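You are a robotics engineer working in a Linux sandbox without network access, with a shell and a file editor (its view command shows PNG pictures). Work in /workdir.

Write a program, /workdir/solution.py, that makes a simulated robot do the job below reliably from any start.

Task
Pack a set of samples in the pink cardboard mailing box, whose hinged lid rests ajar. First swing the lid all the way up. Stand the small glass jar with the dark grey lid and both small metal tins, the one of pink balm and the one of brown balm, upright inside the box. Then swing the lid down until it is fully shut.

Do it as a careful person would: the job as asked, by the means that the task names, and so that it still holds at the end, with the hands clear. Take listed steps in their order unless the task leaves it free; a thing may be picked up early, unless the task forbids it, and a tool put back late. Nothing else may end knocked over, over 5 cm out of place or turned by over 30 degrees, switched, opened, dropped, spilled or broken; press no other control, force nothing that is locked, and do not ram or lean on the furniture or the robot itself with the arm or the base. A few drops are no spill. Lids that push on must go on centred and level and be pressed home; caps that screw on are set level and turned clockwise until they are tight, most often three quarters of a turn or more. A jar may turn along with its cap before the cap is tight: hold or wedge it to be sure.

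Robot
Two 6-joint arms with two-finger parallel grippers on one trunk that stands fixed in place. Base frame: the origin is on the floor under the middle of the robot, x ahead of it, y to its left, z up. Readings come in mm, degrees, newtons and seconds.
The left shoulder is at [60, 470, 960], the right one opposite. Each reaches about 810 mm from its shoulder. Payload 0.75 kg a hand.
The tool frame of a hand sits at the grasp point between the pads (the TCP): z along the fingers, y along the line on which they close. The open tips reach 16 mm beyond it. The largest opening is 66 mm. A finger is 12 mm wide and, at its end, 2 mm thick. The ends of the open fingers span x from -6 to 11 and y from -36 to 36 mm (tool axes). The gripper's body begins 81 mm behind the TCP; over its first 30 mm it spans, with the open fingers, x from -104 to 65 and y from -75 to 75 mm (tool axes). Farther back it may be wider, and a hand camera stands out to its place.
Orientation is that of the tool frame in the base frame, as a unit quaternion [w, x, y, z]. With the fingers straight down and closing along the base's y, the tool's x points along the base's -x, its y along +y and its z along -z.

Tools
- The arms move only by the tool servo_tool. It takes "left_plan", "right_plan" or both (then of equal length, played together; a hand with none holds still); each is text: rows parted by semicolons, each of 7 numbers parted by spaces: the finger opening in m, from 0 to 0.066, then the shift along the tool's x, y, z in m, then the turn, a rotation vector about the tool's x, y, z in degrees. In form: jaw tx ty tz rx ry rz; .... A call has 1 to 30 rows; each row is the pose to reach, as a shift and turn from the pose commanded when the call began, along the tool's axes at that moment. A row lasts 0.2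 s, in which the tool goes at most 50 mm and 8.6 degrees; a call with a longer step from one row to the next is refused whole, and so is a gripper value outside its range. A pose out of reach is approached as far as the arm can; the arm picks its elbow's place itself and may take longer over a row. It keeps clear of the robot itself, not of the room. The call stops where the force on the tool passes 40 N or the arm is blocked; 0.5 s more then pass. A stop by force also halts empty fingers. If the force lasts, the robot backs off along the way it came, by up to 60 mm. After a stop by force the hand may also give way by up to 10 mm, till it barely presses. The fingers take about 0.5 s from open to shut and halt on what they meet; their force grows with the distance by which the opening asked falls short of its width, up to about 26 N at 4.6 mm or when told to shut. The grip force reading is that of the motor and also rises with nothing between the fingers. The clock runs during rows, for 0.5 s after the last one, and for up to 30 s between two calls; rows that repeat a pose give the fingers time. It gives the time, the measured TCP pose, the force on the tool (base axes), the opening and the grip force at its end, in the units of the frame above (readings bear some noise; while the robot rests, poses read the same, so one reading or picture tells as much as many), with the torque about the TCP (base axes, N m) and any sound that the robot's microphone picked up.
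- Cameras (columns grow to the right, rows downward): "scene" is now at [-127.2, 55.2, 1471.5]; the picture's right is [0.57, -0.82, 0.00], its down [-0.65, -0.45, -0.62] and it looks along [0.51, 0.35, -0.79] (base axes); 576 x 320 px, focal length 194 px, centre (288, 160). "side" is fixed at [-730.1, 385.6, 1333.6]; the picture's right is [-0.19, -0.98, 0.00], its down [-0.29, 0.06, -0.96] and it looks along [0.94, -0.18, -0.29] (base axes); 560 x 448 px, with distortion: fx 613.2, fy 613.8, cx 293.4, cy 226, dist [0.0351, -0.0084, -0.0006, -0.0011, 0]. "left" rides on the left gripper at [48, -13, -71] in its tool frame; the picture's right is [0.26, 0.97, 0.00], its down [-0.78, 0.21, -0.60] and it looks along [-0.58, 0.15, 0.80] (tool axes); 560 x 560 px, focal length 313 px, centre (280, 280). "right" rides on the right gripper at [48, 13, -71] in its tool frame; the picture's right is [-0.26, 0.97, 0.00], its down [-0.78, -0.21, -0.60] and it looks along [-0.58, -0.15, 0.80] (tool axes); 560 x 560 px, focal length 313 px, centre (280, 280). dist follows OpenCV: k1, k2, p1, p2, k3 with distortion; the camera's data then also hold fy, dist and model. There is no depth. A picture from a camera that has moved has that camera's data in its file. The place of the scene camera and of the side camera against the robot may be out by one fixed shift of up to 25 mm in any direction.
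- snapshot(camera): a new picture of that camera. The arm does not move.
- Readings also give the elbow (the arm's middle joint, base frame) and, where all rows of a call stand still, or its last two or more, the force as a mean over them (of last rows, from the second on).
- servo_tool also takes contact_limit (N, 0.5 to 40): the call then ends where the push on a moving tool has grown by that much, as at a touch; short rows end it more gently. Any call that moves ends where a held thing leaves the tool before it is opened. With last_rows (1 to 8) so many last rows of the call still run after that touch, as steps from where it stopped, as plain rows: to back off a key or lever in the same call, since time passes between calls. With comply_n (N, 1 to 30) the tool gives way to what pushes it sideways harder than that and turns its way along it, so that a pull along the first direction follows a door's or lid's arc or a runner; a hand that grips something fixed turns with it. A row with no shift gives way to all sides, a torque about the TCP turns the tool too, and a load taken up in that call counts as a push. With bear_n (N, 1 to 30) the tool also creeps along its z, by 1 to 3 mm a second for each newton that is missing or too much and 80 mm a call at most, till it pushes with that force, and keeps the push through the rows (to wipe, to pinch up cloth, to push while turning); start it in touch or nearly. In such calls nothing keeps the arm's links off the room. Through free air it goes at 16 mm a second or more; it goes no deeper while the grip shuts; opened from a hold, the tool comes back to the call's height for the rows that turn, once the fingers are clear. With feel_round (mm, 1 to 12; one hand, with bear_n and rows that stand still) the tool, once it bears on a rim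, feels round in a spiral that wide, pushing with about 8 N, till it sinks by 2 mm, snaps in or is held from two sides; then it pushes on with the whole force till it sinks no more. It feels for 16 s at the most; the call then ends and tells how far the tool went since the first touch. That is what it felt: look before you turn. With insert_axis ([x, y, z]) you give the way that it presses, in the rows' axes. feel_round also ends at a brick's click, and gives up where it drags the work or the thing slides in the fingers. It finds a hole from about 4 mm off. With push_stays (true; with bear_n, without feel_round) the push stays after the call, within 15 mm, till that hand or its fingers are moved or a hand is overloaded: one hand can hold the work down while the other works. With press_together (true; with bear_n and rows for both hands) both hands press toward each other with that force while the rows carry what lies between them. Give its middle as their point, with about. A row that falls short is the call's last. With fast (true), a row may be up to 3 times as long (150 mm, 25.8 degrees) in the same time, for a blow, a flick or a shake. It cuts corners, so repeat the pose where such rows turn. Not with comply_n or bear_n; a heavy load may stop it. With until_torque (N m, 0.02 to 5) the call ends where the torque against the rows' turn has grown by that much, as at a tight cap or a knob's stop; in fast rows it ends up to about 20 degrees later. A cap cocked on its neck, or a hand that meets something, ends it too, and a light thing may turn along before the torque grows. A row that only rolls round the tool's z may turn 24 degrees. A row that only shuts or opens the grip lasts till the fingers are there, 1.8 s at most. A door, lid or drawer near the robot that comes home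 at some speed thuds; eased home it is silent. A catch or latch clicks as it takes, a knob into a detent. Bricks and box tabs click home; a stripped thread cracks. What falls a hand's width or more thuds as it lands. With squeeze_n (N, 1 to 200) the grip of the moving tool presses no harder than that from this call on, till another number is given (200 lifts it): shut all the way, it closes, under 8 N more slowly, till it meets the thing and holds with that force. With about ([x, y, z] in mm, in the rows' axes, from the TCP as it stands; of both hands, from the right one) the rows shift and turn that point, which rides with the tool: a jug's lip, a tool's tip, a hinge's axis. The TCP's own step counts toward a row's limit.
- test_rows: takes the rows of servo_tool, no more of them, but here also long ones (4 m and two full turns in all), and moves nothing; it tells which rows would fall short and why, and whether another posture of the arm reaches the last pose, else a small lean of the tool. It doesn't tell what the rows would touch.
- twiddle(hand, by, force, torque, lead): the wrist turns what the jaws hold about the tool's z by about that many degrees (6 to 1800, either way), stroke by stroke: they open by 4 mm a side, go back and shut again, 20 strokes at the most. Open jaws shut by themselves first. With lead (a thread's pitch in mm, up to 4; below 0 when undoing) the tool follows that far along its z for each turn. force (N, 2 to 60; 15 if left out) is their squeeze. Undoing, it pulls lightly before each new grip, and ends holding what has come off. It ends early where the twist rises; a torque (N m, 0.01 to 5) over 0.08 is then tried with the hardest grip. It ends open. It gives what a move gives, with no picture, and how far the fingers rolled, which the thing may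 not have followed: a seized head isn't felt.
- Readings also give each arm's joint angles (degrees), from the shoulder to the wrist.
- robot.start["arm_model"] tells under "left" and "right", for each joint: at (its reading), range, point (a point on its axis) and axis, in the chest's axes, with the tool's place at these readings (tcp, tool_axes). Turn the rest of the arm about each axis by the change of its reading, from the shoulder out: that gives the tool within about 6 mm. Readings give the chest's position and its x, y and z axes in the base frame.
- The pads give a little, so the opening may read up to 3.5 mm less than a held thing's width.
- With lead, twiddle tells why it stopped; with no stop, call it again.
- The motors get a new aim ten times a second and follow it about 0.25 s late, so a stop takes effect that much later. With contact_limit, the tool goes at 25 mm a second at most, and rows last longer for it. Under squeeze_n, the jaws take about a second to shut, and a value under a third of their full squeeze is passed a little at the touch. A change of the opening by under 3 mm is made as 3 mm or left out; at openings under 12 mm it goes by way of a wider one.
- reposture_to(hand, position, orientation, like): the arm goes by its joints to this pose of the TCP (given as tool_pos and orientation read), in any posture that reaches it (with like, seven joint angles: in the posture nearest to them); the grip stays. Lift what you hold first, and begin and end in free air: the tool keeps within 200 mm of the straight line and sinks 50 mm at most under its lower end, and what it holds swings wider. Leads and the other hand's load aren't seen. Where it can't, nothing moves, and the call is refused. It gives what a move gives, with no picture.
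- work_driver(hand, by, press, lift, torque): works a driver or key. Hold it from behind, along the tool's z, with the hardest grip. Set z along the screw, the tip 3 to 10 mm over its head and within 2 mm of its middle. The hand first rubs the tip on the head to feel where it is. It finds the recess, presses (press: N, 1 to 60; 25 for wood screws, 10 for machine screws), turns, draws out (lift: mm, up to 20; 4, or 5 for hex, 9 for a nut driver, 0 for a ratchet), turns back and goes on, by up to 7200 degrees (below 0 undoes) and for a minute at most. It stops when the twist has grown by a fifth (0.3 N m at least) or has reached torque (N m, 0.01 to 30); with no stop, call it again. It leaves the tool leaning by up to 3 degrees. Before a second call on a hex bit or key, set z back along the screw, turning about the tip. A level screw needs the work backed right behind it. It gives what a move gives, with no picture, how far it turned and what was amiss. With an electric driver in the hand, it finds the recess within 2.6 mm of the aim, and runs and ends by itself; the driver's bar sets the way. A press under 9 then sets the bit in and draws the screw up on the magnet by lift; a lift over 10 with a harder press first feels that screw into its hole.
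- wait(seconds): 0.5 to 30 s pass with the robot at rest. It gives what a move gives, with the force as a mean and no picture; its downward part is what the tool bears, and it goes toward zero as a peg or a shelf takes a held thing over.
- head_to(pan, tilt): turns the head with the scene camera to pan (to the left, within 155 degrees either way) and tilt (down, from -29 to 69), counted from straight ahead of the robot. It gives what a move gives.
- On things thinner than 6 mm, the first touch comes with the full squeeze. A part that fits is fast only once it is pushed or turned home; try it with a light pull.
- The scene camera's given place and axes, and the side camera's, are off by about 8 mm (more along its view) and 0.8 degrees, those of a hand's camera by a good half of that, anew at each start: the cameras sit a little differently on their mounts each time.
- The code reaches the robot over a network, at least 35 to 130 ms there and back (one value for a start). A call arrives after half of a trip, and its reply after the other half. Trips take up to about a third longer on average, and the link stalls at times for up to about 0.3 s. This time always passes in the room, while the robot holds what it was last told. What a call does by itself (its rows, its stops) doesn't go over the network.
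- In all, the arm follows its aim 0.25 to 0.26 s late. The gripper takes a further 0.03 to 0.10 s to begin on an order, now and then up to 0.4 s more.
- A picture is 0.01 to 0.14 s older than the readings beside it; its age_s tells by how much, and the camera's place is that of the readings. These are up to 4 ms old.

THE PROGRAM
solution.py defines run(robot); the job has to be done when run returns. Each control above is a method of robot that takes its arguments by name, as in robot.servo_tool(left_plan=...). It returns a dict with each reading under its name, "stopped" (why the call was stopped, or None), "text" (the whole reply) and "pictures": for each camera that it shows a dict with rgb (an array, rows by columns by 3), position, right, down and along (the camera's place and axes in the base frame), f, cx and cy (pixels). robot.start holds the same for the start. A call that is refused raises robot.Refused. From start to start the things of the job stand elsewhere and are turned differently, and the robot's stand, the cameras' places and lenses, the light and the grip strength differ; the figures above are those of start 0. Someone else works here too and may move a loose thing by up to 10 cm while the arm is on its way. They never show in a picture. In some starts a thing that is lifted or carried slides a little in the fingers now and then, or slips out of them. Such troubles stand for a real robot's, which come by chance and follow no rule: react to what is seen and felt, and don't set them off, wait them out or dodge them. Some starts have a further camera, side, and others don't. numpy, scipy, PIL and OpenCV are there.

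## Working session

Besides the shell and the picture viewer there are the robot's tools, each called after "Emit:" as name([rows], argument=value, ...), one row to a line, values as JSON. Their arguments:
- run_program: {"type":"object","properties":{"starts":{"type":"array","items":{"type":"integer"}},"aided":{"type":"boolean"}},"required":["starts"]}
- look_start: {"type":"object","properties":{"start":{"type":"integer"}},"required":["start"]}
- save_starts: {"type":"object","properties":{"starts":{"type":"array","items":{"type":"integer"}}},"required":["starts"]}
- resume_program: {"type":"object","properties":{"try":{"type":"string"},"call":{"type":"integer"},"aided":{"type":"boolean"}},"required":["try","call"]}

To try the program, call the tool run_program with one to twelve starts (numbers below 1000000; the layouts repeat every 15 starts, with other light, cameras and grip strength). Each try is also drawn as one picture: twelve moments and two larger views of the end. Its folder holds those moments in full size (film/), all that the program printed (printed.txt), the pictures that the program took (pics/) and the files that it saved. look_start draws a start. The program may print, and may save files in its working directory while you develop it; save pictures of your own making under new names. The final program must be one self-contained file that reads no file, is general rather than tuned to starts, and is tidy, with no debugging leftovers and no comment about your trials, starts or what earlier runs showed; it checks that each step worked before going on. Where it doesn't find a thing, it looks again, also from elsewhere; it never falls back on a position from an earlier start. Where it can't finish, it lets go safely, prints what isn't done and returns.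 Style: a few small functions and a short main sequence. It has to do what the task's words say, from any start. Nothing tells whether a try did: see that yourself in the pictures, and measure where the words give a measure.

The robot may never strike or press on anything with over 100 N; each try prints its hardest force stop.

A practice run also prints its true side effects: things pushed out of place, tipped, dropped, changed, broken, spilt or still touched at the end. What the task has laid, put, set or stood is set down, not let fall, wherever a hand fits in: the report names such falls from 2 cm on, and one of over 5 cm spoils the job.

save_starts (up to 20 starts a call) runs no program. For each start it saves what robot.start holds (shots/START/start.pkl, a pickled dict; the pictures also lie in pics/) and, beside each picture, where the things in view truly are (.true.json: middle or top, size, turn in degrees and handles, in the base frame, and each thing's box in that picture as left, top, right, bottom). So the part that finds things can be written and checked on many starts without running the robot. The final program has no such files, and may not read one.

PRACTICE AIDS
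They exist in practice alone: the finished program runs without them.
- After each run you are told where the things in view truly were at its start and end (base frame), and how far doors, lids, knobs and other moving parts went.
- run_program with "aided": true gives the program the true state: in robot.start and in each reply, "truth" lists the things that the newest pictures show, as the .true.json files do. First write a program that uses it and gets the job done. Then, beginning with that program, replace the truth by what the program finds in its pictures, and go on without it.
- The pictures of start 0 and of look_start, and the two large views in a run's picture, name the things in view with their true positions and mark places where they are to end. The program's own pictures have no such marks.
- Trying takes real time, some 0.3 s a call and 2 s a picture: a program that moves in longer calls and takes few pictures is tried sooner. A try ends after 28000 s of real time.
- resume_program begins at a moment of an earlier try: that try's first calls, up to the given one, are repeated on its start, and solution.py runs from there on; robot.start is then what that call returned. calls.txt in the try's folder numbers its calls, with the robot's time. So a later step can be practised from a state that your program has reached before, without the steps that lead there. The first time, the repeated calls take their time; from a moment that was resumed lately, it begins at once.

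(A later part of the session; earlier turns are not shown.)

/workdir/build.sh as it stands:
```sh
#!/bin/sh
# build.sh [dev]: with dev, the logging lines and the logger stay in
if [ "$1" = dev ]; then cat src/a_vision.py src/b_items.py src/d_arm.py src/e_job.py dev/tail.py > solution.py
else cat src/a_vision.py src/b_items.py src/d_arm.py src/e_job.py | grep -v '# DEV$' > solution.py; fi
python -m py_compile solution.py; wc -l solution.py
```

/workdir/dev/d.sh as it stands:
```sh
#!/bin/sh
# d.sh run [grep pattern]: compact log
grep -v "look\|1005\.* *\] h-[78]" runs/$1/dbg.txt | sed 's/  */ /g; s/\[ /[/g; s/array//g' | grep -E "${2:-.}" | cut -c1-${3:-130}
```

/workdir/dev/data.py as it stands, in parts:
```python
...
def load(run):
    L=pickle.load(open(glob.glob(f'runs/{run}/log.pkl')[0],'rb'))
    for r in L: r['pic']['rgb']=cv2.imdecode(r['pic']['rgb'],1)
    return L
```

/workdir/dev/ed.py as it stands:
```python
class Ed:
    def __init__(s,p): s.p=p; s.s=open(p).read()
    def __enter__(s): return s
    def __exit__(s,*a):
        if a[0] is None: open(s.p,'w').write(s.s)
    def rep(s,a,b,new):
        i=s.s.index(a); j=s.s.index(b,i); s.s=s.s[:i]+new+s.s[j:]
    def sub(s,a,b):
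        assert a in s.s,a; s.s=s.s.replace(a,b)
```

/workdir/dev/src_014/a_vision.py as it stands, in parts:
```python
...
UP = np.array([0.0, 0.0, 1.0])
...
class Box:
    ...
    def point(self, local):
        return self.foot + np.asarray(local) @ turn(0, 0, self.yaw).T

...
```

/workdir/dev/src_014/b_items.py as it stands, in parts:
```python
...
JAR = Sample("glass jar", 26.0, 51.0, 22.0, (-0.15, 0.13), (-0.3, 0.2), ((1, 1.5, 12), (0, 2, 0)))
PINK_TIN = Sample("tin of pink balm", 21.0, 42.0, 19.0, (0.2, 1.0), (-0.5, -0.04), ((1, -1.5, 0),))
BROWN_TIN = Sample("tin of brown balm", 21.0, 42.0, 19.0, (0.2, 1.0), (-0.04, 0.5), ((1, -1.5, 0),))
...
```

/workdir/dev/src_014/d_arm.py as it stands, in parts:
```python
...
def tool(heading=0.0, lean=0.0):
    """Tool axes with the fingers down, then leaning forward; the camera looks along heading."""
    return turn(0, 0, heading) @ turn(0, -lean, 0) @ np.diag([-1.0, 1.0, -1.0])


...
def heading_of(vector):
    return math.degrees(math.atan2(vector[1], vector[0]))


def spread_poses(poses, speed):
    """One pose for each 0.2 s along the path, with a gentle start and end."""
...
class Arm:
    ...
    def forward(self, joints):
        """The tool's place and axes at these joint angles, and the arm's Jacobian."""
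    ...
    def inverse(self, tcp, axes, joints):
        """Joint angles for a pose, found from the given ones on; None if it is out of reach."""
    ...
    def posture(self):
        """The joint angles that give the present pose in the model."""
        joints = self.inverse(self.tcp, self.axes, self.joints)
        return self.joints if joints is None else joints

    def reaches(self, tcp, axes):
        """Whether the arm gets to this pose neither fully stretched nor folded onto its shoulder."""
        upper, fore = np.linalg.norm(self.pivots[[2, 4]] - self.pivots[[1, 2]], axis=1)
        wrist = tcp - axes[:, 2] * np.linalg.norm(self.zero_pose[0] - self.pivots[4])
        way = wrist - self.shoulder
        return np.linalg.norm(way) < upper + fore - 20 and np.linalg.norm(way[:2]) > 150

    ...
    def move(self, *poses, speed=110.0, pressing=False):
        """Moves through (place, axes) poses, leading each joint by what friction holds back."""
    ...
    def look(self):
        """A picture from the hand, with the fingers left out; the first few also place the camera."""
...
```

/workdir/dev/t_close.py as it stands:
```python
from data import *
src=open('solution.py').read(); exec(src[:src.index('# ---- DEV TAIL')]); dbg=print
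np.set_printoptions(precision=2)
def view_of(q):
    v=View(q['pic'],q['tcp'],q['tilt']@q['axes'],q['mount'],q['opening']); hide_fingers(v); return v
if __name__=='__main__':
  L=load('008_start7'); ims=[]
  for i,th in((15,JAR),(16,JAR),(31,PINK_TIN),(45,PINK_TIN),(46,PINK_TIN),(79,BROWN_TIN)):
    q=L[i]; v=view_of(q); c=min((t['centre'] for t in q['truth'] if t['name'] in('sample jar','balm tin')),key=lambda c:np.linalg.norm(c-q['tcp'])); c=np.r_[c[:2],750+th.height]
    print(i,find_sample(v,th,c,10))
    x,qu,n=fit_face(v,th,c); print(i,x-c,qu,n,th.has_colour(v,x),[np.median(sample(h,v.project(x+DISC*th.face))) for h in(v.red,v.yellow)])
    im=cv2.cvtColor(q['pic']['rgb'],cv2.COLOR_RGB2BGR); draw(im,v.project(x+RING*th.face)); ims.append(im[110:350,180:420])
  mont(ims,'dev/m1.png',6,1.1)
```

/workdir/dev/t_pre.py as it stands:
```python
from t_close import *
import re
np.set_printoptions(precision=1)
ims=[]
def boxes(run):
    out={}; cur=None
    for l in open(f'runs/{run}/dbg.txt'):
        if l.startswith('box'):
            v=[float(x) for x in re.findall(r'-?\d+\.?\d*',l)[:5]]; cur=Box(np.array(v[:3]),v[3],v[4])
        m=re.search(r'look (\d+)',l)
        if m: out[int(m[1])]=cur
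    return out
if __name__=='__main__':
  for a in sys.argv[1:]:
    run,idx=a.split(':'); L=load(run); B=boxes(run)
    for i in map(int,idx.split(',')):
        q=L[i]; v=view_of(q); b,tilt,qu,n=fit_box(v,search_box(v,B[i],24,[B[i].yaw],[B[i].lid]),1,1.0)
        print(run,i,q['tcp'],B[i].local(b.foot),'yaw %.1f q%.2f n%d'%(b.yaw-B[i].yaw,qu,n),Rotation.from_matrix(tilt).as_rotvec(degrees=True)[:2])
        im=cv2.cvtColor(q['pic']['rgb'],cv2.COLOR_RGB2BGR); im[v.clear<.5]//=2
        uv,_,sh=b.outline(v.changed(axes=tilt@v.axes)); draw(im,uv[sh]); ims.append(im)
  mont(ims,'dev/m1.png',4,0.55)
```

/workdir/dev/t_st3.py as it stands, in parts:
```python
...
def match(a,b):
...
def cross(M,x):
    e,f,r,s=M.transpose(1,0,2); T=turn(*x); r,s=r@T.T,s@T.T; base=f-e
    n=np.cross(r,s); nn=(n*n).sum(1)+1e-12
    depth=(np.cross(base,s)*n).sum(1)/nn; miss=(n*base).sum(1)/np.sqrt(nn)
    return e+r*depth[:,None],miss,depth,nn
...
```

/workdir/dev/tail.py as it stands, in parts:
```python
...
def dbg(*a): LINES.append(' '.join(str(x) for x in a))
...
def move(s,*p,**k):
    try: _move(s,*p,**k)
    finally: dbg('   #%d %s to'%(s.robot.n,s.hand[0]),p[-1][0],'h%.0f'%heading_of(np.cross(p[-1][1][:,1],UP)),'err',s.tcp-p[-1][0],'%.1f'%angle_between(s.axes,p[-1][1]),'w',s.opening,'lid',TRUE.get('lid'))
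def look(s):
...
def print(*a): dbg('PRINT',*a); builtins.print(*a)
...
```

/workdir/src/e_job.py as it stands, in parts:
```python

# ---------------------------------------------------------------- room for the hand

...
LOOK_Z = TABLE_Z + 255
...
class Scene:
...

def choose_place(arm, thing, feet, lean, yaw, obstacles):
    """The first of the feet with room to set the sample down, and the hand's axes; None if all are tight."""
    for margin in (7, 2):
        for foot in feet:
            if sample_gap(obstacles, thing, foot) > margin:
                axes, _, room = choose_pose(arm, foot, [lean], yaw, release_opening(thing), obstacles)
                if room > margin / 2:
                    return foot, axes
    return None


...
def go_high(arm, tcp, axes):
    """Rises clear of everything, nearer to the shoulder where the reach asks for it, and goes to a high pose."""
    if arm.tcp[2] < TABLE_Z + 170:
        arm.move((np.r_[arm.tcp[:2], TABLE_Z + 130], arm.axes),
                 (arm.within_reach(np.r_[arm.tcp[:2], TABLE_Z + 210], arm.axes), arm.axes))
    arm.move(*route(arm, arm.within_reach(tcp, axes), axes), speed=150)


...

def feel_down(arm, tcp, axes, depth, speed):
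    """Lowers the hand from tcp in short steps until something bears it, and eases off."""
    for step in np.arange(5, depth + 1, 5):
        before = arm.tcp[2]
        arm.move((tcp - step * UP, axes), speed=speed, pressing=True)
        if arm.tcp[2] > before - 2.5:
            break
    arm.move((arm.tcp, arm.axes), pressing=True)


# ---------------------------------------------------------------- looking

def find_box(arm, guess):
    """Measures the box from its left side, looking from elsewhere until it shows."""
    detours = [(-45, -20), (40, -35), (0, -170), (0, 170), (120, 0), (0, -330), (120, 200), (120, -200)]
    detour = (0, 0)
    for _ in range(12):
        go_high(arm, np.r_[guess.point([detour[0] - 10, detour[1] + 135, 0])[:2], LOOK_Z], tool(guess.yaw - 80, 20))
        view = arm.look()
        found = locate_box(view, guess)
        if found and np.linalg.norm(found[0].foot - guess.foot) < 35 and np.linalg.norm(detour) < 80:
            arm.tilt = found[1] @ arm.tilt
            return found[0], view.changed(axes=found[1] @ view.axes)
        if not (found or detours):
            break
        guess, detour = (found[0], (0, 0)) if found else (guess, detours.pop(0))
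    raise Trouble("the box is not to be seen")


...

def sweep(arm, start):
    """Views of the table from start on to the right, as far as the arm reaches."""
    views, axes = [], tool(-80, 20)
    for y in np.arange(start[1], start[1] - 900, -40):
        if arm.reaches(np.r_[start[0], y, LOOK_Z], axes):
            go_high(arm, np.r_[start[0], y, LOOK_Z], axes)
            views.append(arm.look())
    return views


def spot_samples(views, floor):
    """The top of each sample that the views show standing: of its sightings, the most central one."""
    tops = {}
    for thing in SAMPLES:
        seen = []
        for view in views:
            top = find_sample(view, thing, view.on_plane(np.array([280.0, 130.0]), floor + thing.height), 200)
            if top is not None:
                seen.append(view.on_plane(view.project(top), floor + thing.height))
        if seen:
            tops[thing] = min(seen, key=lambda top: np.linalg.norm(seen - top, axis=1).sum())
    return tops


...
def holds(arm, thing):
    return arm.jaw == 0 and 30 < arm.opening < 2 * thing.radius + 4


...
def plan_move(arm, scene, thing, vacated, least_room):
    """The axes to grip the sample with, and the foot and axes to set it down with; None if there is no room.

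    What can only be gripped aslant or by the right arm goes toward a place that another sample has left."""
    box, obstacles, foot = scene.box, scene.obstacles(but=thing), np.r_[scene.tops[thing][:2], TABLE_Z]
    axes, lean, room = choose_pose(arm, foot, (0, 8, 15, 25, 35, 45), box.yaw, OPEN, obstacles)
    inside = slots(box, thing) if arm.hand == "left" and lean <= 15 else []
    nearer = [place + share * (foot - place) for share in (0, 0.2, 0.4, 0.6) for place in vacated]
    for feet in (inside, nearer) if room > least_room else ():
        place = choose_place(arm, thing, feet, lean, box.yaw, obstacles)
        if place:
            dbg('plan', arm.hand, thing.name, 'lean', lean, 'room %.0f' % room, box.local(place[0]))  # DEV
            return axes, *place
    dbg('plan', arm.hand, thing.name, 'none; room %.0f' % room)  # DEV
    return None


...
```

```bash
cd /workdir; ls runs/016_start120 runs/016_start120/film; sed -n '95,108p' runs/016_start120/calls.txt | cut -c1-330; dev/d.sh 016_start120 'plan|survey' 150; cat > dev/t_str.py <<'E'
from t_pre import *
class R: pass
r=R(); r.start=pickle.load(open('shots/0/start.pkl','rb')); A=Arm(r,'left')
upper, fore = np.linalg.norm(A.pivots[[2, 4]] - A.pivots[[1, 2]], axis=1); print(upper,fore,np.linalg.norm(A.zero_pose[0]-A.pivots[4]))
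def follow(j,poses):
    J=[]
    for p in spread_poses(poses,200):
        j=A.inverse(*p,j)
        if j is None: return None
        J.append(j)
    return np.array(J)
s=(np.array([371,-14,1005.]),tool(-80,20)); j0=follow(A.posture(),[(A.tcp,A.axes),s])[-1]
for g in [s,([370.8,-83.2,893],tool(-106,25)),([370.8,-83.2,893],tool(-106,15)),([370.8,-83.2,783],tool(-106,25)),([303,-160,830],tool(-60,35)),([400,380,880],tool(-90))]:
    g=(np.array(g[0],float),g[1]); J=follow(j0,[s,(g[0]+.01,g[1])])
    if J is None: print(g[0],None); continue
    j=J[-1]; Jac=A.forward(j)[2].copy(); Jac[:3]/=1000; Ji=np.linalg.inv(Jac.T)[:3]
    wrist=g[0]-g[1][:,2]*np.linalg.norm(A.zero_pose[0]-A.pivots[4])
    print(g[0],j,'slack %.0f'%(upper+fore-np.linalg.norm(wrist-A.shoulder)),'N per Nm',np.linalg.norm(Ji,axis=0))
E
python dev/t_str.py
```

```text
runs/016_start120:
calls.txt
dbg.txt
film
film.png
log.pkl
pics
printed.txt
solution.py

runs/016_start120/film:
00_0s.png
01_25s.png
02_45s.png
03_65s.png
04_81s.png
05_99s.png
06_125s.png
07_150s.png
08_182s.png
09_219s.png
10_261s.png
11_300s.png
95 126.4 s servo_tool
96 129.0 s servo_tool
97 130.0 s servo_tool
98 131.2 s servo_tool
99 132.0 s reposture_to
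100 133.2 s servo_tool
101 134.6 s servo_tool
102 135.5 s reposture_to
103 136.7 s servo_tool
104 137.9 s servo_tool
105 138.7 s reposture_to
106 139.9 s servo_tool
107 141.5 s servo_tool
108 142.5 s servo_tool
survey {'glass jar': ([340., 99., 801.]), ' pink balm': ([343., -96., 792.]), 'brown balm': ([349., 182., 792.])} 772 [-1.7 0. -6.4] [391.1 329.7 749.
plan left glass jar lean 0 room 21 [0. 56. 3.]
survey {' pink balm': ([345., -92., 794.]), 'brown balm': ([351., 184., 794.]), 'glass jar': ([393., 384., 806.])} 655 [-1.1 0. 0. ] [393. 329.3 751.7
plan left tin of pink balm lean 25 room 11 [-28.4 -219.1 0.5]
survey {' pink balm': ([345., -72., 794.]), 'brown balm': ([352., 186., 794.]), 'glass jar': ([394., 384., 806.])} 660 [-0.6 0. 0.1] [393.3 329.6 751.
plan left tin of pink balm lean 15 room 13 [-0. -4. 3.]
survey {' pink balm': ([392., 320., 797.]), 'brown balm': ([351., 180., 794.]), 'glass jar': ([394., 384., 806.])} 580 [-2. 0. -0.5] [392.6 329.4 751.
plan left tin of brown balm lean 0 room 26 [0. -61. 3.]
305.87397731745665 299.9980333268871 199.80580572145539
[ 371.  -14. 1005.] [ 54.3  33.   54.4   8.8  74.7 -26.7] slack 43 N per Nm [1.9 4.8 9.  0.6 4.8 2.1]
[370.8 -83.2 893. ] [ 54.7  54.3  38.   20.2  72.5 -54.9] slack 16 N per Nm [ 1.7  7.3 14.3  0.9  7.   3.2]
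[370.8 -83.2 893. ] None
[370.8 -83.2 783. ] [ 54.7  61.2  46.   22.6  58.7 -60.8] slack 28 N per Nm [ 1.7  5.7 11.1  1.4  5.4  3.2]
[ 303. -160.  830.] [ 70.7  53.9  54.4 -10.1  37.6  16.8] slack 43 N per Nm [1.8 4.8 9.  1.9 4.8 3.1]
[400. 380. 880.] [ 14.8   8.5 115.6  -0.1  55.9 -75.2] slack 234 N per Nm [2.8 3.4 4.2 0.  3.4 2.8]
```

```bash
cd /workdir; cat > dev/t_feel.py <<'E'
import re,glob,sys,numpy as np
for r in sorted(sum((glob.glob(f'runs/{p}*/dbg.txt') for p in sys.argv[1:]),[])):
    M=[]
    for l in open(r):
        m=re.match(r'\s+#(\d+) (\w) to \[(.*?)\] h(\S+) err \[(.*?)\] \S+ w (\S+)',l)
        if m: M.append((np.array(m[3].split(),float),np.array(m[5].split(),float),float(m[6])))
    out=[];i=0
    while i<len(M)-1:
        j=i
        while j+1<len(M) and np.abs(M[j+1][0]-M[j][0]+[0,0,5]).max()<.25: j+=1
        if j>i:
            z=[M[k][0][2]+M[k][1][2] for k in range(i,j+1)]
            out.append(('L' if M[i][2]>60 else '')+' '.join('%.1f'%d for d in -np.diff(z))+' >%.0f'%z[-1])
        i=j+1
    print(r[5:-8],' | '.join(out))
E
python dev/t_feel.py 014 015 016
```

```text
014_start11 3.8 6.0 3.1 5.7 5.1 0.5 >777 | 4.3 4.9 5.4 5.1 1.8 >783 | 5.2 4.1 6.4 4.7 2.3 >780 | L4.1 5.6 4.7 4.6 1.2 >829
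014_start12 3.4 4.8 5.0 4.7 2.4 >778 | 4.6 4.7 5.9 0.2 >779 | 5.9 5.5 5.2 5.5 5.2 0.4 >778 | L5.0 5.2 5.0 3.3 0.7 >826
014_start13 4.7 2.7 7.1 2.0 >785 | 4.7 5.4 5.8 4.3 4.6 0.4 >778 | 5.8 3.7 5.8 4.3 2.3 >780 | L5.6 6.0 4.6 2.8 0.7 >828
014_start14 7.3 4.1 5.1 4.6 2.9 0.5 >780 | 6.5 4.7 5.2 5.2 3.9 1.7 >780 | 5.6 4.3 6.0 4.0 0.9 >781 | L4.6 3.0 7.0 2.6 2.3 >828
014_start19 4.2 5.2 5.7 4.3 0.9 >778 | 4.5 4.5 4.7 5.8 3.1 1.2 >779 | 6.1 5.0 5.4 5.5 1.9 >780 | L5.2 4.4 4.8 0.8 >829
014_start6 3.5 6.4 3.7 0.6 >781 | -0.6 >797 | 0.9 >807 | 4.9 5.8 3.6 0.7 >785 | L5.4 5.7 4.8 0.2 >829
014_start8 4.8 5.3 3.4 1.2 >785 | 4.9 4.2 6.0 4.2 4.0 0.6 >779 | 5.3 5.3 4.7 5.8 1.3 >781 | L4.6 5.7 3.2 0.9 >829
014_start9 5.5 5.4 4.2 5.1 5.1 0.6 >779 | 4.9 5.7 4.0 5.6 2.0 >784 | 5.6 5.0 5.5 1.1 >788 | L4.5 4.7 5.3 5.0 0.6 >826
015_start12 4.5 4.6 4.9 4.6 0.2 >779 | 2.7 7.4 0.4 >777 | 4.1 4.6 4.5 5.6 1.3 >779 | L5.1 5.5 4.4 4.1 0.5 >827
015_start3 5.0 6.4 4.0 5.4 2.3 >779 | 2.4 >784 | 3.8 6.6 5.4 3.8 1.0 >779 | 2.2 >798 | L2.3 >840 | L6.0 5.2 5.2 2.2 >829
016_start108 4.6 4.9 5.3 5.2 2.1 >780 | 4.6 4.0 1.4 >786 | 4.7 4.5 6.0 4.6 3.3 1.3 >780 | 4.9 4.8 4.9 5.4 3.1 1.1 >780 | L5.5 3.6 6.1 1.4 >829
016_start111 5.0 4.8 5.8 4.9 1.9 >779 | 5.9 2.2 >796 | 4.8 5.5 4.5 5.9 0.5 >781 | 4.2 5.7 5.0 5.2 1.7 >780 | L5.1 5.0 4.2 1.1 >829
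016_start112 4.8 5.0 5.3 5.1 1.4 >779 | 5.7 5.8 4.4 5.5 2.1 >787 | 4.5 5.4 4.6 5.4 1.6 >781 | 3.5 4.2 5.1 6.4 3.9 0.2 >779 | 1.6 >799 | L5.1 5.8 3.9 3.8 0.4 >829
016_start120 4.3 5.6 4.8 4.9 3.4 0.3 >780 | 12.1 >854 | 4.4 5.6 4.2 4.6 3.0 1.8 >782 | 5.4 4.5 4.9 6.3 0.2 >782 | L5.1 4.6 5.0 5.8 0.6 >829
```

```bash
cd /workdir; cat > /tmp/e3.py <<'E'
import sys; sys.path.insert(0,'dev')
from ed import Ed
with Ed('src/d_arm.py') as e:
    e.sub('upper + fore - 20','upper + fore - 40')
with Ed('src/e_job.py') as e:
    e.rep('def feel_down(','# ---------','''def feel_down(arm, tcp, axes, depth, speed):
    """Lowers the hand from tcp in short steps until something bears it, and eases off."""
    height = tcp[2]
    for step in range(math.ceil(depth / 5)):
        before, height = arm.tcp[2], min(height, arm.tcp[2]) - 5
        with suppress(Trouble):
            arm.move((np.r_[tcp[:2], height], axes), speed=speed, pressing=True)
        if step and arm.tcp[2] > before - 2:
            break
    arm.move((arm.tcp, arm.axes), pressing=True)


''')
    e.sub('''        go_high(arm, np.r_[guess.point([detour[0] - 10, detour[1] + 135, 0])[:2], LOOK_Z], tool(guess.yaw - 80, 20))
        view = arm.look()
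''','''        view = look_from(arm, guess.point([detour[0] - 10, detour[1] + 135, 0]), tool(guess.yaw - 80, 20))
''')
    e.sub('''def find_box(''','''def look_from(arm, place, axes):
    """A picture from high above the place, or from as near to there as the arm gets."""
    with suppress(Trouble):
        go_high(arm, np.r_[place[:2], LOOK_Z], axes)
    return arm.look()


def find_box(''')
    e.rep('def sweep(','def spot_samples','''def sweep(arm, start):
    """Views of the table from start on to the right, as far as the arm reaches."""
    places, axes = [np.r_[start[0], start[1] - way, LOOK_Z] for way in range(0, 900, 40)], tool(-80, 20)
    return [look_from(arm, place, axes) for place in places if arm.reaches(place, axes)]


''')
with Ed('dev/tail.py') as e:
    e.sub("'w',s.opening,","'w',s.opening,'F%.0f'%np.linalg.norm(s.robot.last.get(s.hand+'_contact_force',0)),")
    e.sub("s.n=0;","s.n=0; s.last={};")
E
python /tmp/e3.py; ./build.sh dev; python dev/t_smoke.py; python dev/t_fake.py | cut -c1-120; sed -i 's/^for lim.*/for lim,lim2 in ((155,200),):/' dev/t_room.py; cat > dev/t_far.py <<'E'
from t_pre import *
import t_close; t_close.dbg=lambda *a:None
class R: pass
r=R(); r.start=pickle.load(open('shots/12/start.pkl','rb')); A=Arm(r,'left'); B=Arm(r,'right')
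cl=pickle.load(open('dev/clutter12.pkl','rb'))
for dx in (-50,0,50):
  box=Box(np.array([400.+dx,330,750]),0.,130.); vac=[np.array([360.+dx,110,750])]
  for y in (-20,-50,-80,-120,-160,-210):
    sc=Scene(box,{JAR:np.array([400+dx,386,804.]),BROWN_TIN:np.array([440+dx,180,792.]),PINK_TIN:np.array([365.+dx,y,792])},cl+[dx,0,0]); s=''
    for hop in range(5):
        for arm in (A,B):
            p=plan_move(arm,sc,PINK_TIN,vac,0)
            if p: break
        if not p: s+=' NONE'; break
        s+=' %s h%.0f l%.0f ->%s'%(arm.hand[0],heading_of(np.cross(p[0][:,1],UP)),np.degrees(np.arccos(-p[0][2,2])),p[1][:2].round())
        if box.holds(p[1]): break
        sc.tops[PINK_TIN]=p[1]+42*UP
    print(dx,y,s)
E
python dev/t_far.py
```

```text
1050 solution.py
34 ['      TRUE tin1 [400. 264. 774.] 54.0 0', '      TRUE sample jar [400. 380. 777.] -75.0 0', '      TRUE pink mailer [402. 329. 780.] -90.0 0']
(400, 330) [ 0.71 -0.   -0.71] [ -11.  -39.  109. -106.   18.  -95.] [ 63.  13. 159.  26.  77. 146.] step [ 9.  5.  7. 1
(400, 430) [ 0.61  0.5  -0.61] [ -27.  -41.  102.  -81.   37. -110.] [ 58.  19. 157.  24.  83. 130.] step [10.  4.  6. 1
(450, 230) [ 0.71 -0.   -0.71] [  6. -17.  91. -86.  30. -79.] [ 63.  27. 137.  21.  73. 130.] step [ 6.  5.  6. 13.  6.
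(450, 330) [ 0.71  0.   -0.71] [ -10.  -28.   99. -112.   19.  -93.] [ 49.  20. 153.  26.  78. 143.] step [ 7.  4.  6. 1
(550, 330) the left arm cannot reach [680. 342. 987.]
(350, 330) [ 0.68  0.26 -0.68] [-13. -45. 118. -71.  40. -97.] [ 82.  12. 152.  22.  78. 134.] step [12.  5.  6. 14.  6.
(340, 320) [ 0.71 -0.   -0.71] [-11. -50. 121. -91.  21. -96.] [ 86.   6. 161.  25.  77. 147.] step [14.  5.  6. 15.  7.
(350, 380) [ 0.61  0.5  -0.61] [ -23.  -49.  116.  -68.   46. -106.] [ 78.  16. 152.  22.  85. 131.] step [13.  5.  5. 1
(340, 390) [ 0.61  0.5  -0.61] [ -25.  -53.  117.  -69.   48. -109.] [ 81.  14. 154.  23.  87. 132.] step [15.  5.  5. 1
(350, 470) [ 0.5  -0.71 -0.5 ] [ -67.  -23.  107.   18.   62. -134.] [-25.  19. 159.  74.  90. -81.] step [5. 5. 4. 5. 4
(370, 450) [ 0.5  -0.71 -0.5 ] [ -57.  -24.  106.   19.   60. -134.] [-21.  21. 160.  77.  85. -79.] step [5. 5. 5. 6. 4
-50 -20  l h-90 l8 ->[350. 326.]
-50 -50  l h-90 l15 ->[350. 326.]
-50 -80  l h-90 l25 ->[311.  72.] l h-90 l0 ->[350. 326.]
-50 -120  l h-90 l35 ->[311.  64.] l h45 l15 ->[350. 326.]
-50 -160  l h-75 l45 ->[311.  56.] l h-135 l0 ->[350. 326.]
-50 -210  r h90 l0 ->[312. -18.] l h-90 l0 ->[350. 326.]
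0 -20  l h-60 l8 ->[400. 326.]
0 -50  l h-60 l15 ->[400. 326.]
0 -80  l h-75 l25 ->[361.  72.] l h-90 l0 ->[400. 326.]
0 -120  l h-75 l35 ->[361.  64.] l h45 l15 ->[400. 326.]
0 -160  l h-60 l45 ->[361.  56.] l h-135 l0 ->[400. 326.]
0 -210  r h90 l0 ->[362. -18.] l h-75 l8 ->[400. 326.]
50 -20  l h-75 l25 ->[411.  84.] l h75 l8 ->[450. 326.]
50 -50  l h-75 l25 ->[411.  78.] l h75 l0 ->[450. 326.]
50 -80  l h-75 l35 ->[411.  72.] l h-90 l0 ->[450. 326.]
50 -120  l h-75 l45 ->[411.  64.] l h45 l15 ->[450. 326.]
50 -160  r h90 l0 ->[413. -52.] l h-75 l25 ->[411.  78.] l h75 l0 ->[450. 326.]
50 -210  r h90 l0 ->[413. -82.] l h-75 l35 ->[411.  72.] l h-90 l0 ->[450. 326.]
```

```bash
cd /workdir; cat > /tmp/e4.py <<'E'
import sys; sys.path.insert(0,'dev')
from ed import Ed
with Ed('src/e_job.py') as e:
    e.sub('def choose_place(arm, thing, feet, lean, yaw, obstacles):','def choose_place(arm, thing, feet, margins, lean, yaw, obstacles):')
    e.sub('for margin in (7, 2):','for margin in margins:')
    e.rep('    for feet in (inside, nearer)','        if place:','''    for feet, margins in ((inside, (7, 2)), (nearer, (28, 16, 7))) if room > least_room else ():
        place = choose_place(arm, thing, feet, margins, lean, box.yaw, obstacles)
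''')
E
python /tmp/e4.py; ./build.sh dev; python dev/t_far.py
```

```text
1050 solution.py
-50 -20  l h-90 l8 ->[350. 326.]
-50 -50  l h-90 l15 ->[350. 326.]
-50 -80  l h-90 l25 ->[311.  72.] l h-90 l0 ->[350. 326.]
-50 -120  l h-90 l35 ->[311.  64.] l h45 l15 ->[350. 326.]
-50 -160  l h-75 l45 ->[311.  56.] l h-135 l0 ->[350. 326.]
-50 -210  r h90 l0 ->[312. -18.] l h-90 l0 ->[350. 326.]
0 -20  l h-60 l8 ->[400. 326.]
0 -50  l h-60 l15 ->[400. 326.]
0 -80  l h-75 l25 ->[361.  72.] l h-90 l0 ->[400. 326.]
0 -120  l h-75 l35 ->[361.  64.] l h45 l15 ->[400. 326.]
0 -160  l h-60 l45 ->[361.  56.] l h-135 l0 ->[400. 326.]
0 -210  r h90 l0 ->[362. -18.] l h-75 l8 ->[400. 326.]
50 -20  l h-75 l25 ->[412.  58.] l h45 l15 ->[450. 326.]
50 -50  l h-75 l25 ->[411.  78.] l h75 l0 ->[450. 326.]
50 -80  l h-75 l35 ->[411.  72.] l h-90 l0 ->[450. 326.]
50 -120  l h-75 l45 ->[411.  64.] l h45 l15 ->[450. 326.]
50 -160  r h90 l0 ->[413. -52.] l h-75 l25 ->[411.  78.] l h75 l0 ->[450. 326.]
50 -210  r h90 l0 ->[413. -82.] l h-75 l35 ->[411.  72.] l h-90 l0 ->[450. 326.]
```

Emit:
run_program(starts=[135,122,124,129,134,127])

```text
start 135: the program ran to its end; ended at 298 s after 209 calls; force stops 0; side effects: none; picture: runs/017_start135/film.png
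truly, at the start (base frame, mm): pink mailer lid middle [403.0, 330.0, 847.0], turned to 29.3 degrees (shut 0.0, open 130.0); sample jar middle [360.0, 110.0, 774.0], turned -90.0 degrees; pink mailer inside top [400.0, 330.0, 753.0], turned -90.0 degrees; balm tin middle [368.0, -82.0, 771.0], turned 149.0 degrees; balm tin middle [365.0, 191.0, 771.0], turned 0.0 degrees; glass cleaner spray trigger middle [430.0, -253.0, 975.0], turned to -0.0 degrees (shut 0.0, open 20.0); glass cleaner spray middle [430.0, -290.0, 885.0], turned -90.0 degrees; card reader middle [480.0, -460.0, 761.0], turned -78.0 degrees; pink mailer middle [400.0, 330.0, 780.0], turned -90.0 degrees; eye shadow palette lid middle [556.0, 546.0, 805.0], turned to 105.0 degrees (shut 0.0, open 125.0); eye shadow palette middle [500.0, 540.0, 756.0], turned -84.0 degrees; lid middle [360.0, 110.0, 795.0], turned -90.0 degrees; airbrush compressor vent valve middle [643.0, -150.0, 939.0], turned to 0.0 degrees (shut 0.0, open 90.0); card reader charger middle [730.0, -450.0, 768.0], turned -90.0 degrees; airbrush compressor power switch middle [596.0, -111.0, 898.0], slid to 0.0 (shut 0.0, open 18.0); lip gloss middle [480.0, 690.0, 802.0], turned -90.0 degrees
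truly, at the end (base frame, mm): pink mailer lid middle [396.0, 329.0, 812.0], turned to -0.0 degrees (shut 0.0, open 130.0); sample jar middle [399.0, 385.0, 777.0], turned -112.0 degrees; pink mailer inside top [402.0, 329.0, 753.0], turned -90.0 degrees; balm tin middle [403.0, 323.0, 774.0], turned -23.0 degrees; balm tin middle [399.0, 267.0, 774.0], turned 7.0 degrees; lid middle [399.0, 385.0, 798.0], turned -112.0 degrees; pink mailer middle [402.0, 329.0, 780.0], turned -90.0 degrees; eye shadow palette lid middle [556.0, 546.0, 805.0], turned to 105.0 degrees (shut 0.0, open 125.0); eye shadow palette middle [500.0, 540.0, 756.0], turned -84.0 degrees; glass cleaner spray trigger middle [430.0, -253.0, 975.0], turned to -0.0 degrees (shut 0.0, open 20.0); lip gloss middle [480.0, 690.0, 802.0], turned -90.0 degrees; lip gloss middle [450.0, 730.0, 802.0], turned -90.0 degrees; glass cleaner spray middle [430.0, -290.0, 885.0], turned -90.0 degrees; bulb mirror middle [740.0, 470.0, 985.0], turned -90.0 degrees; lip gloss middle [480.0, 770.0, 802.0], turned -90.0 degrees; card reader middle [480.0, -460.0, 761.0], turned -78.0 degrees
truly, parts that move: pink mailer lid turns from 0 (shut) to 130 (open) degrees: 29.3 at the start, -0 to 130 on the way, -0 at the end; glass cleaner spray trigger turns from 0 (shut) to 20 (open) degrees: -0 at the start, -0 to -0 on the way, -0 at the end; eye shadow palette lid turns from 0 (shut) to 125 (open) degrees: 105 at the start, 105 to 105 on the way, 105 at the end; airbrush compressor vent valve turns from 0 (shut) to 90 (open) degrees: 0 at the start, 0 to 0 on the way, 0 at the end; airbrush compressor power switch slides from 0 (shut) to 18 (open) mm: 0 at the start, 0 to 0 on the way, 0 at the end; bulb mirror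 power switch slides from 0 (shut) to 18 (open) mm: 0 at the start, 0 to 0 on the way, 0 at the end; airbrush air slider slides from 0 (shut) to 18 (open) mm: 0 at the start, 0 to 0 on the way, 0 at the end; mirror table blushers drawer slides from 0 (shut) to 330 (open) mm: 0 at the start, 0 to 0 on the way, 0 at the end
Done: the samples stand in the box and its lid is shut.

start 122: the program ran to its end; ended at 266 s after 188 calls; force stops 0; side effects: none; picture: runs/017_start122/film.png
truly, at the start (base frame, mm): pink mailer lid middle [453.0, 330.0, 847.0], turned to 29.3 degrees (shut 0.0, open 130.0); sample jar middle [410.0, 110.0, 774.0], turned -90.0 degrees; pink mailer inside top [450.0, 330.0, 753.0], turned -90.0 degrees; balm tin middle [392.0, -5.0, 771.0], turned 64.0 degrees; balm tin middle [427.0, 170.0, 771.0], turned 92.0 degrees; lid middle [410.0, 110.0, 795.0], turned -90.0 degrees; airbrush air slider middle [554.0, 17.0, 864.0], slid to 0.0 (shut 0.0, open 18.0); airbrush middle [521.0, 25.0, 814.0], turned -120.0 degrees; glass cleaner spray trigger middle [480.0, -253.0, 975.0], turned to -0.0 degrees (shut 0.0, open 20.0); airbrush holder middle [530.0, 20.0, 767.0], turned -120.0 degrees; air hose middle [521.0, -89.0, 763.0]; pink mailer middle [450.0, 330.0, 780.0], turned -90.0 degrees; airbrush compressor power switch middle [646.0, -111.0, 898.0], slid to 0.0 (shut 0.0, open 18.0); glass cleaner spray middle [480.0, -290.0, 885.0], turned -90.0 degrees
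truly, at the end (base frame, mm): pink mailer lid middle [445.0, 330.0, 812.0], turned to -0.0 degrees (shut 0.0, open 130.0); sample jar middle [445.0, 389.0, 777.0], turned -73.0 degrees; pink mailer inside top [451.0, 330.0, 753.0], turned -89.0 degrees; balm tin middle [453.0, 326.0, 774.0], turned 65.0 degrees; balm tin middle [454.0, 269.0, 774.0], turned 94.0 degrees; lid middle [445.0, 389.0, 798.0], turned -73.0 degrees; pink mailer middle [451.0, 330.0, 780.0], turned -89.0 degrees; eye shadow palette lid middle [606.0, 546.0, 805.0], turned to 105.0 degrees (shut 0.0, open 125.0); eye shadow palette middle [550.0, 540.0, 756.0], turned -84.0 degrees; lip gloss middle [530.0, 690.0, 802.0], turned -90.0 degrees; glass cleaner spray trigger middle [480.0, -253.0, 975.0], turned to -0.0 degrees (shut 0.0, open 20.0); lip gloss middle [500.0, 730.0, 802.0], turned -90.0 degrees; glass cleaner spray middle [480.0, -290.0, 885.0], turned -90.0 degrees; bulb mirror middle [790.0, 470.0, 985.0], turned -90.0 degrees; lip gloss middle [530.0, 770.0, 802.0], turned -90.0 degrees; card reader middle [530.0, -460.0, 761.0], turned -78.0 degrees
truly, parts that move: pink mailer lid turns from 0 (shut) to 130 (open) degrees: 29.3 at the start, -0 to 130 on the way, -0 at the end; airbrush air slider slides from 0 (shut) to 18 (open) mm: 0 at the start, 0 to 0 on the way, 0 at the end; glass cleaner spray trigger turns from 0 (shut) to 20 (open) degrees: -0 at the start, -0 to -0 on the way, -0 at the end; airbrush compressor power switch slides from 0 (shut) to 18 (open) mm: 0 at the start, 0 to 0 on the way, 0 at the end; eye shadow palette lid turns from 0 (shut) to 125 (open) degrees: 105 at the start, 105 to 105 on the way, 105 at the end; bulb mirror power switch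 slides from 0 (shut) to 18 (open) mm: 0 at the start, 0 to 0 on the way, 0 at the end; airbrush compressor vent valve turns from 0 (shut) to 90 (open) degrees: 0 at the start, 0 to 0 on the way, 0 at the end; mirror table blushers drawer slides from 0 (shut) to 330 (open) mm: 0 at the start, 0 to 0 on the way, 0 at the end
Trying again: the tin of brown balm is not where it was
Done: the samples stand in the box and its lid is shut.

start 124: the program ran to its end; ended at 245 s after 181 calls; force stops 0; side effects: none; picture: runs/017_start124/film.png
truly, at the start (base frame, mm): pink mailer lid middle [353.0, 380.0, 847.0], turned to 29.3 degrees (shut 0.0, open 130.0); sample jar middle [310.0, 160.0, 774.0], turned -90.0 degrees; pink mailer inside top [350.0, 380.0, 753.0], turned -90.0 degrees; balm tin middle [310.0, 20.0, 771.0], turned -90.0 degrees; balm tin middle [292.0, 231.0, 771.0], turned 128.0 degrees; glass cleaner spray trigger middle [380.0, -203.0, 975.0], turned to -0.0 degrees (shut 0.0, open 20.0); airbrush air slider middle [454.0, 67.0, 864.0], slid to 0.0 (shut 0.0, open 18.0); airbrush middle [421.0, 75.0, 814.0], turned -120.0 degrees; lid middle [310.0, 160.0, 795.0], turned -90.0 degrees; airbrush compressor power switch middle [546.0, -61.0, 898.0], slid to 0.0 (shut 0.0, open 18.0); air hose middle [421.0, -39.0, 763.0]; glass cleaner spray middle [380.0, -240.0, 885.0], turned -90.0 degrees; airbrush holder middle [430.0, 70.0, 767.0], turned -120.0 degrees; airbrush compressor vent valve middle [593.0, -100.0, 939.0], turned to 0.0 degrees (shut 0.0, open 90.0); airbrush compressor middle [620.0, -100.0, 840.0], turned -90.0 degrees; pink mailer middle [350.0, 380.0, 780.0], turned -90.0 degrees
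truly, at the end (base frame, mm): pink mailer lid middle [346.0, 380.0, 812.0], turned to -0.0 degrees (shut 0.0, open 130.0); sample jar middle [349.0, 434.0, 777.0], turned -90.0 degrees; pink mailer inside top [352.0, 380.0, 753.0], turned -90.0 degrees; balm tin middle [352.0, 374.0, 774.0], turned -93.0 degrees; balm tin middle [355.0, 316.0, 774.0], turned 128.0 degrees; lid middle [349.0, 434.0, 798.0], turned -90.0 degrees; pink mailer middle [352.0, 380.0, 780.0], turned -90.0 degrees; eye shadow palette lid middle [506.0, 596.0, 805.0], turned to 105.0 degrees (shut 0.0, open 125.0); eye shadow palette middle [450.0, 590.0, 756.0], turned -84.0 degrees; glass cleaner spray trigger middle [380.0, -203.0, 975.0], turned to -0.0 degrees (shut 0.0, open 20.0); lip gloss middle [430.0, 740.0, 802.0], turned -90.0 degrees; lip gloss middle [400.0, 780.0, 802.0], turned -90.0 degrees; glass cleaner spray middle [380.0, -240.0, 885.0], turned -90.0 degrees; bulb mirror middle [690.0, 520.0, 985.0], turned -90.0 degrees; card reader middle [430.0, -410.0, 761.0], turned -78.0 degrees; lip gloss middle [430.0, 820.0, 802.0], turned -90.0 degrees
truly, parts that move: pink mailer lid turns from 0 (shut) to 130 (open) degrees: 29.3 at the start, -0 to 130 on the way, -0 at the end; glass cleaner spray trigger turns from 0 (shut) to 20 (open) degrees: -0 at the start, -0 to -0 on the way, -0 at the end; airbrush air slider slides from 0 (shut) to 18 (open) mm: 0 at the start, 0 to 0 on the way, 0 at the end; airbrush compressor power switch slides from 0 (shut) to 18 (open) mm: 0 at the start, 0 to 0 on the way, 0 at the end; airbrush compressor vent valve turns from 0 (shut) to 90 (open) degrees: 0 at the start, 0 to 0 on the way, 0 at the end; eye shadow palette lid turns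 from 0 (shut) to 125 (open) degrees: 105 at the start, 105 to 105 on the way, 105 at the end; mirror table blushers drawer slides from 0 (shut) to 330 (open) mm: 0 at the start, 0 to 0 on the way, 0 at the end
Done: the samples stand in the box and its lid is shut.

start 129: the program ran to its end; ended at 315 s after 208 calls; force stops 0; side effects: none; picture: runs/017_start129/film.png
truly, at the start (base frame, mm): pink mailer lid middle [453.0, 330.0, 847.0], turned to 29.3 degrees (shut 0.0, open 130.0); sample jar middle [410.0, 110.0, 774.0], turned -90.0 degrees; pink mailer inside top [450.0, 330.0, 753.0], turned -90.0 degrees; balm tin middle [410.0, -30.0, 771.0], turned -90.0 degrees; balm tin middle [497.0, 191.0, 771.0], turned 66.0 degrees; glass cleaner spray trigger middle [480.0, -253.0, 975.0], turned to -0.0 degrees (shut 0.0, open 20.0); glass cleaner spray middle [480.0, -290.0, 885.0], turned -90.0 degrees; card reader middle [530.0, -460.0, 761.0], turned -78.0 degrees; pink mailer middle [450.0, 330.0, 780.0], turned -90.0 degrees; lid middle [410.0, 110.0, 795.0], turned -90.0 degrees; airbrush compressor vent valve middle [693.0, -150.0, 939.0], turned to 0.0 degrees (shut 0.0, open 90.0)
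truly, at the end (base frame, mm): pink mailer lid middle [446.0, 329.0, 812.0], turned to -0.0 degrees (shut 0.0, open 130.0); sample jar middle [451.0, 380.0, 777.0], turned -74.0 degrees; balm tin middle [451.0, 322.0, 774.0], turned -106.0 degrees; balm tin middle [449.0, 267.0, 774.0], turned -114.0 degrees; lid middle [451.0, 380.0, 798.0], turned -74.0 degrees; pink mailer middle [452.0, 329.0, 780.0], turned -90.0 degrees; eye shadow palette lid middle [606.0, 546.0, 805.0], turned to 105.0 degrees (shut 0.0, open 125.0); eye shadow palette middle [550.0, 540.0, 756.0], turned -84.0 degrees; lip gloss middle [530.0, 690.0, 802.0], turned -90.0 degrees; glass cleaner spray trigger middle [480.0, -253.0, 975.0], turned to -0.0 degrees (shut 0.0, open 20.0); lip gloss middle [500.0, 730.0, 802.0], turned -90.0 degrees; glass cleaner spray middle [480.0, -290.0, 885.0], turned -90.0 degrees; bulb mirror middle [790.0, 470.0, 985.0], turned -90.0 degrees; lip gloss middle [530.0, 770.0, 802.0], turned -90.0 degrees; card reader middle [530.0, -460.0, 761.0], turned -78.0 degrees; microfibre cloth middle [635.0, 167.0, 753.0], its own corners [[562.0, 246.0, 754.0], [558.0, 99.0, 753.0], [705.0, 91.0, 755.0], [709.0, 238.0, 754.0]], 100% lying open
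truly, parts that move: pink mailer lid turns from 0 (shut) to 130 (open) degrees: 29.3 at the start, -0 to 130 on the way, -0 at the end; glass cleaner spray trigger turns from 0 (shut) to 20 (open) degrees: -0 at the start, -0 to -0 on the way, -0 at the end; airbrush compressor vent valve turns from 0 (shut) to 90 (open) degrees: 0 at the start, 0 to 0 on the way, 0 at the end; eye shadow palette lid turns from 0 (shut) to 125 (open) degrees: 105 at the start, 105 to 105 on the way, 105 at the end; bulb mirror power switch slides from 0 (shut) to 18 (open) mm: 0 at the start, 0 to 0 on the way, 0 at the end; airbrush air slider slides from 0 (shut) to 18 (open) mm: 0 at the start, 0 to 0 on the way, 0 at the end; airbrush compressor power switch slides from 0 (shut) to 18 (open) mm: 0 at the start, 0 to 0 on the way, 0 at the end; mirror table blushers drawer slides from 0 (shut) to 330 (open) mm: 0 at the start, 0 to 0 on the way, 0 at the end
Done: the samples stand in the box and its lid is shut.

start 134: the program ran to its end; ended at 324 s after 231 calls; force stops 0; side effects: none; picture: runs/017_start134/film.png
truly, at the start (base frame, mm): pink mailer lid middle [403.0, 330.0, 847.0], turned to 29.3 degrees (shut 0.0, open 130.0); sample jar middle [360.0, 110.0, 774.0], turned -90.0 degrees; pink mailer inside top [400.0, 330.0, 753.0], turned -90.0 degrees; balm tin middle [345.0, -59.0, 771.0], turned 110.0 degrees; balm tin middle [471.0, 120.0, 771.0], turned 97.0 degrees; glass cleaner spray trigger middle [430.0, -253.0, 975.0], turned to -0.0 degrees (shut 0.0, open 20.0); glass cleaner spray middle [430.0, -290.0, 885.0], turned -90.0 degrees; card reader middle [480.0, -460.0, 761.0], turned -78.0 degrees; pink mailer middle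 [400.0, 330.0, 780.0], turned -90.0 degrees; eye shadow palette lid middle [556.0, 546.0, 805.0], turned to 105.0 degrees (shut 0.0, open 125.0); airbrush compressor vent valve middle [643.0, -150.0, 939.0], turned to 0.0 degrees (shut 0.0, open 90.0); lid middle [360.0, 110.0, 795.0], turned -90.0 degrees; eye shadow palette middle [500.0, 540.0, 756.0], turned -84.0 degrees; card reader charger middle [730.0, -450.0, 768.0], turned -90.0 degrees; airbrush compressor power switch middle [596.0, -111.0, 898.0], slid to 0.0 (shut 0.0, open 18.0); bulb mirror middle [740.0, 470.0, 985.0], turned -90.0 degrees
truly, at the end (base frame, mm): pink mailer lid middle [397.0, 329.0, 812.0], turned to -0.0 degrees (shut 0.0, open 130.0); sample jar middle [397.0, 382.0, 777.0], turned -75.0 degrees; pink mailer inside top [403.0, 329.0, 753.0], turned -90.0 degrees; balm tin middle [401.0, 325.0, 774.0], turned 78.0 degrees; balm tin middle [401.0, 266.0, 774.0], turned 128.0 degrees; lid middle [397.0, 382.0, 798.0], turned -75.0 degrees; pink mailer middle [403.0, 329.0, 780.0], turned -90.0 degrees; eye shadow palette lid middle [556.0, 546.0, 805.0], turned to 105.0 degrees (shut 0.0, open 125.0); eye shadow palette middle [500.0, 540.0, 756.0], turned -84.0 degrees; glass cleaner spray trigger middle [430.0, -253.0, 975.0], turned to -0.0 degrees (shut 0.0, open 20.0); lip gloss middle [480.0, 690.0, 802.0], turned -90.0 degrees; glass cleaner spray middle [430.0, -290.0, 885.0], turned -90.0 degrees; lip gloss middle [450.0, 730.0, 802.0], turned -90.0 degrees; bulb mirror middle [740.0, 470.0, 985.0], turned -90.0 degrees; lip gloss middle [480.0, 770.0, 802.0], turned -90.0 degrees; card reader middle [480.0, -460.0, 761.0], turned -78.0 degrees
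truly, parts that move: pink mailer lid turns from 0 (shut) to 130 (open) degrees: 29.3 at the start, -0 to 130 on the way, -0 at the end; glass cleaner spray trigger turns from 0 (shut) to 20 (open) degrees: -0 at the start, -0 to -0 on the way, -0 at the end; eye shadow palette lid turns from 0 (shut) to 125 (open) degrees: 105 at the start, 105 to 105 on the way, 105 at the end; airbrush compressor vent valve turns from 0 (shut) to 90 (open) degrees: 0 at the start, 0 to 0 on the way, 0 at the end; airbrush compressor power switch slides from 0 (shut) to 18 (open) mm: 0 at the start, 0 to 0 on the way, 0 at the end; bulb mirror power switch slides from 0 (shut) to 18 (open) mm: 0 at the start, 0 to 0 on the way, 0 at the end; airbrush air slider slides from 0 (shut) to 18 (open) mm: 0 at the start, 0 to 0 on the way, 0 at the end; mirror table blushers drawer slides from 0 (shut) to 330 (open) mm: 0 at the start, 0 to 0 on the way, 0 at the end
Done: the samples stand in the box and its lid is shut.

start 127: the program ran to its end; ended at 302 s after 216 calls; force stops 0; side effects: none; picture: runs/017_start127/film.png
truly, at the start (base frame, mm): pink mailer lid middle [403.0, 330.0, 847.0], turned to 29.3 degrees (shut 0.0, open 130.0); sample jar middle [360.0, 110.0, 774.0], turned -90.0 degrees; pink mailer inside top [400.0, 330.0, 753.0], turned -90.0 degrees; balm tin middle [369.0, -122.0, 771.0], turned 26.0 degrees; balm tin middle [471.0, 109.0, 771.0], turned 86.0 degrees; glass cleaner spray trigger middle [430.0, -253.0, 975.0], turned to -0.0 degrees (shut 0.0, open 20.0); glass cleaner spray middle [430.0, -290.0, 885.0], turned -90.0 degrees; card reader middle [480.0, -460.0, 761.0], turned -78.0 degrees; pink mailer middle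 [400.0, 330.0, 780.0], turned -90.0 degrees; airbrush compressor vent valve middle [643.0, -150.0, 939.0], turned to 0.0 degrees (shut 0.0, open 90.0); lid middle [360.0, 110.0, 795.0], turned -90.0 degrees; eye shadow palette lid middle [556.0, 546.0, 805.0], turned to 105.0 degrees (shut 0.0, open 125.0); eye shadow palette middle [500.0, 540.0, 756.0], turned -84.0 degrees; card reader charger middle [730.0, -450.0, 768.0], turned -90.0 degrees; airbrush compressor power switch middle [596.0, -111.0, 898.0], slid to 0.0 (shut 0.0, open 18.0)
truly, at the end (base frame, mm): pink mailer lid middle [396.0, 329.0, 812.0], turned to -0.0 degrees (shut 0.0, open 130.0); sample jar middle [401.0, 383.0, 777.0], turned -75.0 degrees; pink mailer inside top [402.0, 329.0, 753.0], turned -90.0 degrees; balm tin middle [402.0, 323.0, 774.0], turned 43.0 degrees; balm tin middle [399.0, 266.0, 774.0], turned 116.0 degrees; lid middle [401.0, 383.0, 798.0], turned -75.0 degrees; pink mailer middle [402.0, 329.0, 780.0], turned -90.0 degrees; eye shadow palette lid middle [556.0, 546.0, 805.0], turned to 105.0 degrees (shut 0.0, open 125.0); eye shadow palette middle [500.0, 540.0, 756.0], turned -84.0 degrees; glass cleaner spray trigger middle [430.0, -253.0, 975.0], turned to -0.0 degrees (shut 0.0, open 20.0); lip gloss middle [480.0, 690.0, 802.0], turned -90.0 degrees; lip gloss middle [450.0, 730.0, 802.0], turned -90.0 degrees; glass cleaner spray middle [430.0, -290.0, 885.0], turned -90.0 degrees; bulb mirror middle [740.0, 470.0, 985.0], turned -90.0 degrees; lip gloss middle [480.0, 770.0, 802.0], turned -90.0 degrees; card reader middle [480.0, -460.0, 761.0], turned -78.0 degrees
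truly, parts that move: pink mailer lid turns from 0 (shut) to 130 (open) degrees: 29.3 at the start, -0 to 130 on the way, -0 at the end; glass cleaner spray trigger turns from 0 (shut) to 20 (open) degrees: -0 at the start, -0 to -0 on the way, -0 at the end; airbrush compressor vent valve turns from 0 (shut) to 90 (open) degrees: 0 at the start, 0 to 0 on the way, 0 at the end; eye shadow palette lid turns from 0 (shut) to 125 (open) degrees: 105 at the start, 105 to 105 on the way, 105 at the end; airbrush compressor power switch slides from 0 (shut) to 18 (open) mm: 0 at the start, 0 to 0 on the way, 0 at the end; bulb mirror power switch slides from 0 (shut) to 18 (open) mm: 0 at the start, 0 to 0 on the way, 0 at the end; airbrush air slider slides from 0 (shut) to 18 (open) mm: 0 at the start, 0 to 0 on the way, 0 at the end; mirror table blushers drawer slides from 0 (shut) to 330 (open) mm: 0 at the start, 0 to 0 on the way, 0 at the end
Done: the samples stand in the box and its lid is shut.
```

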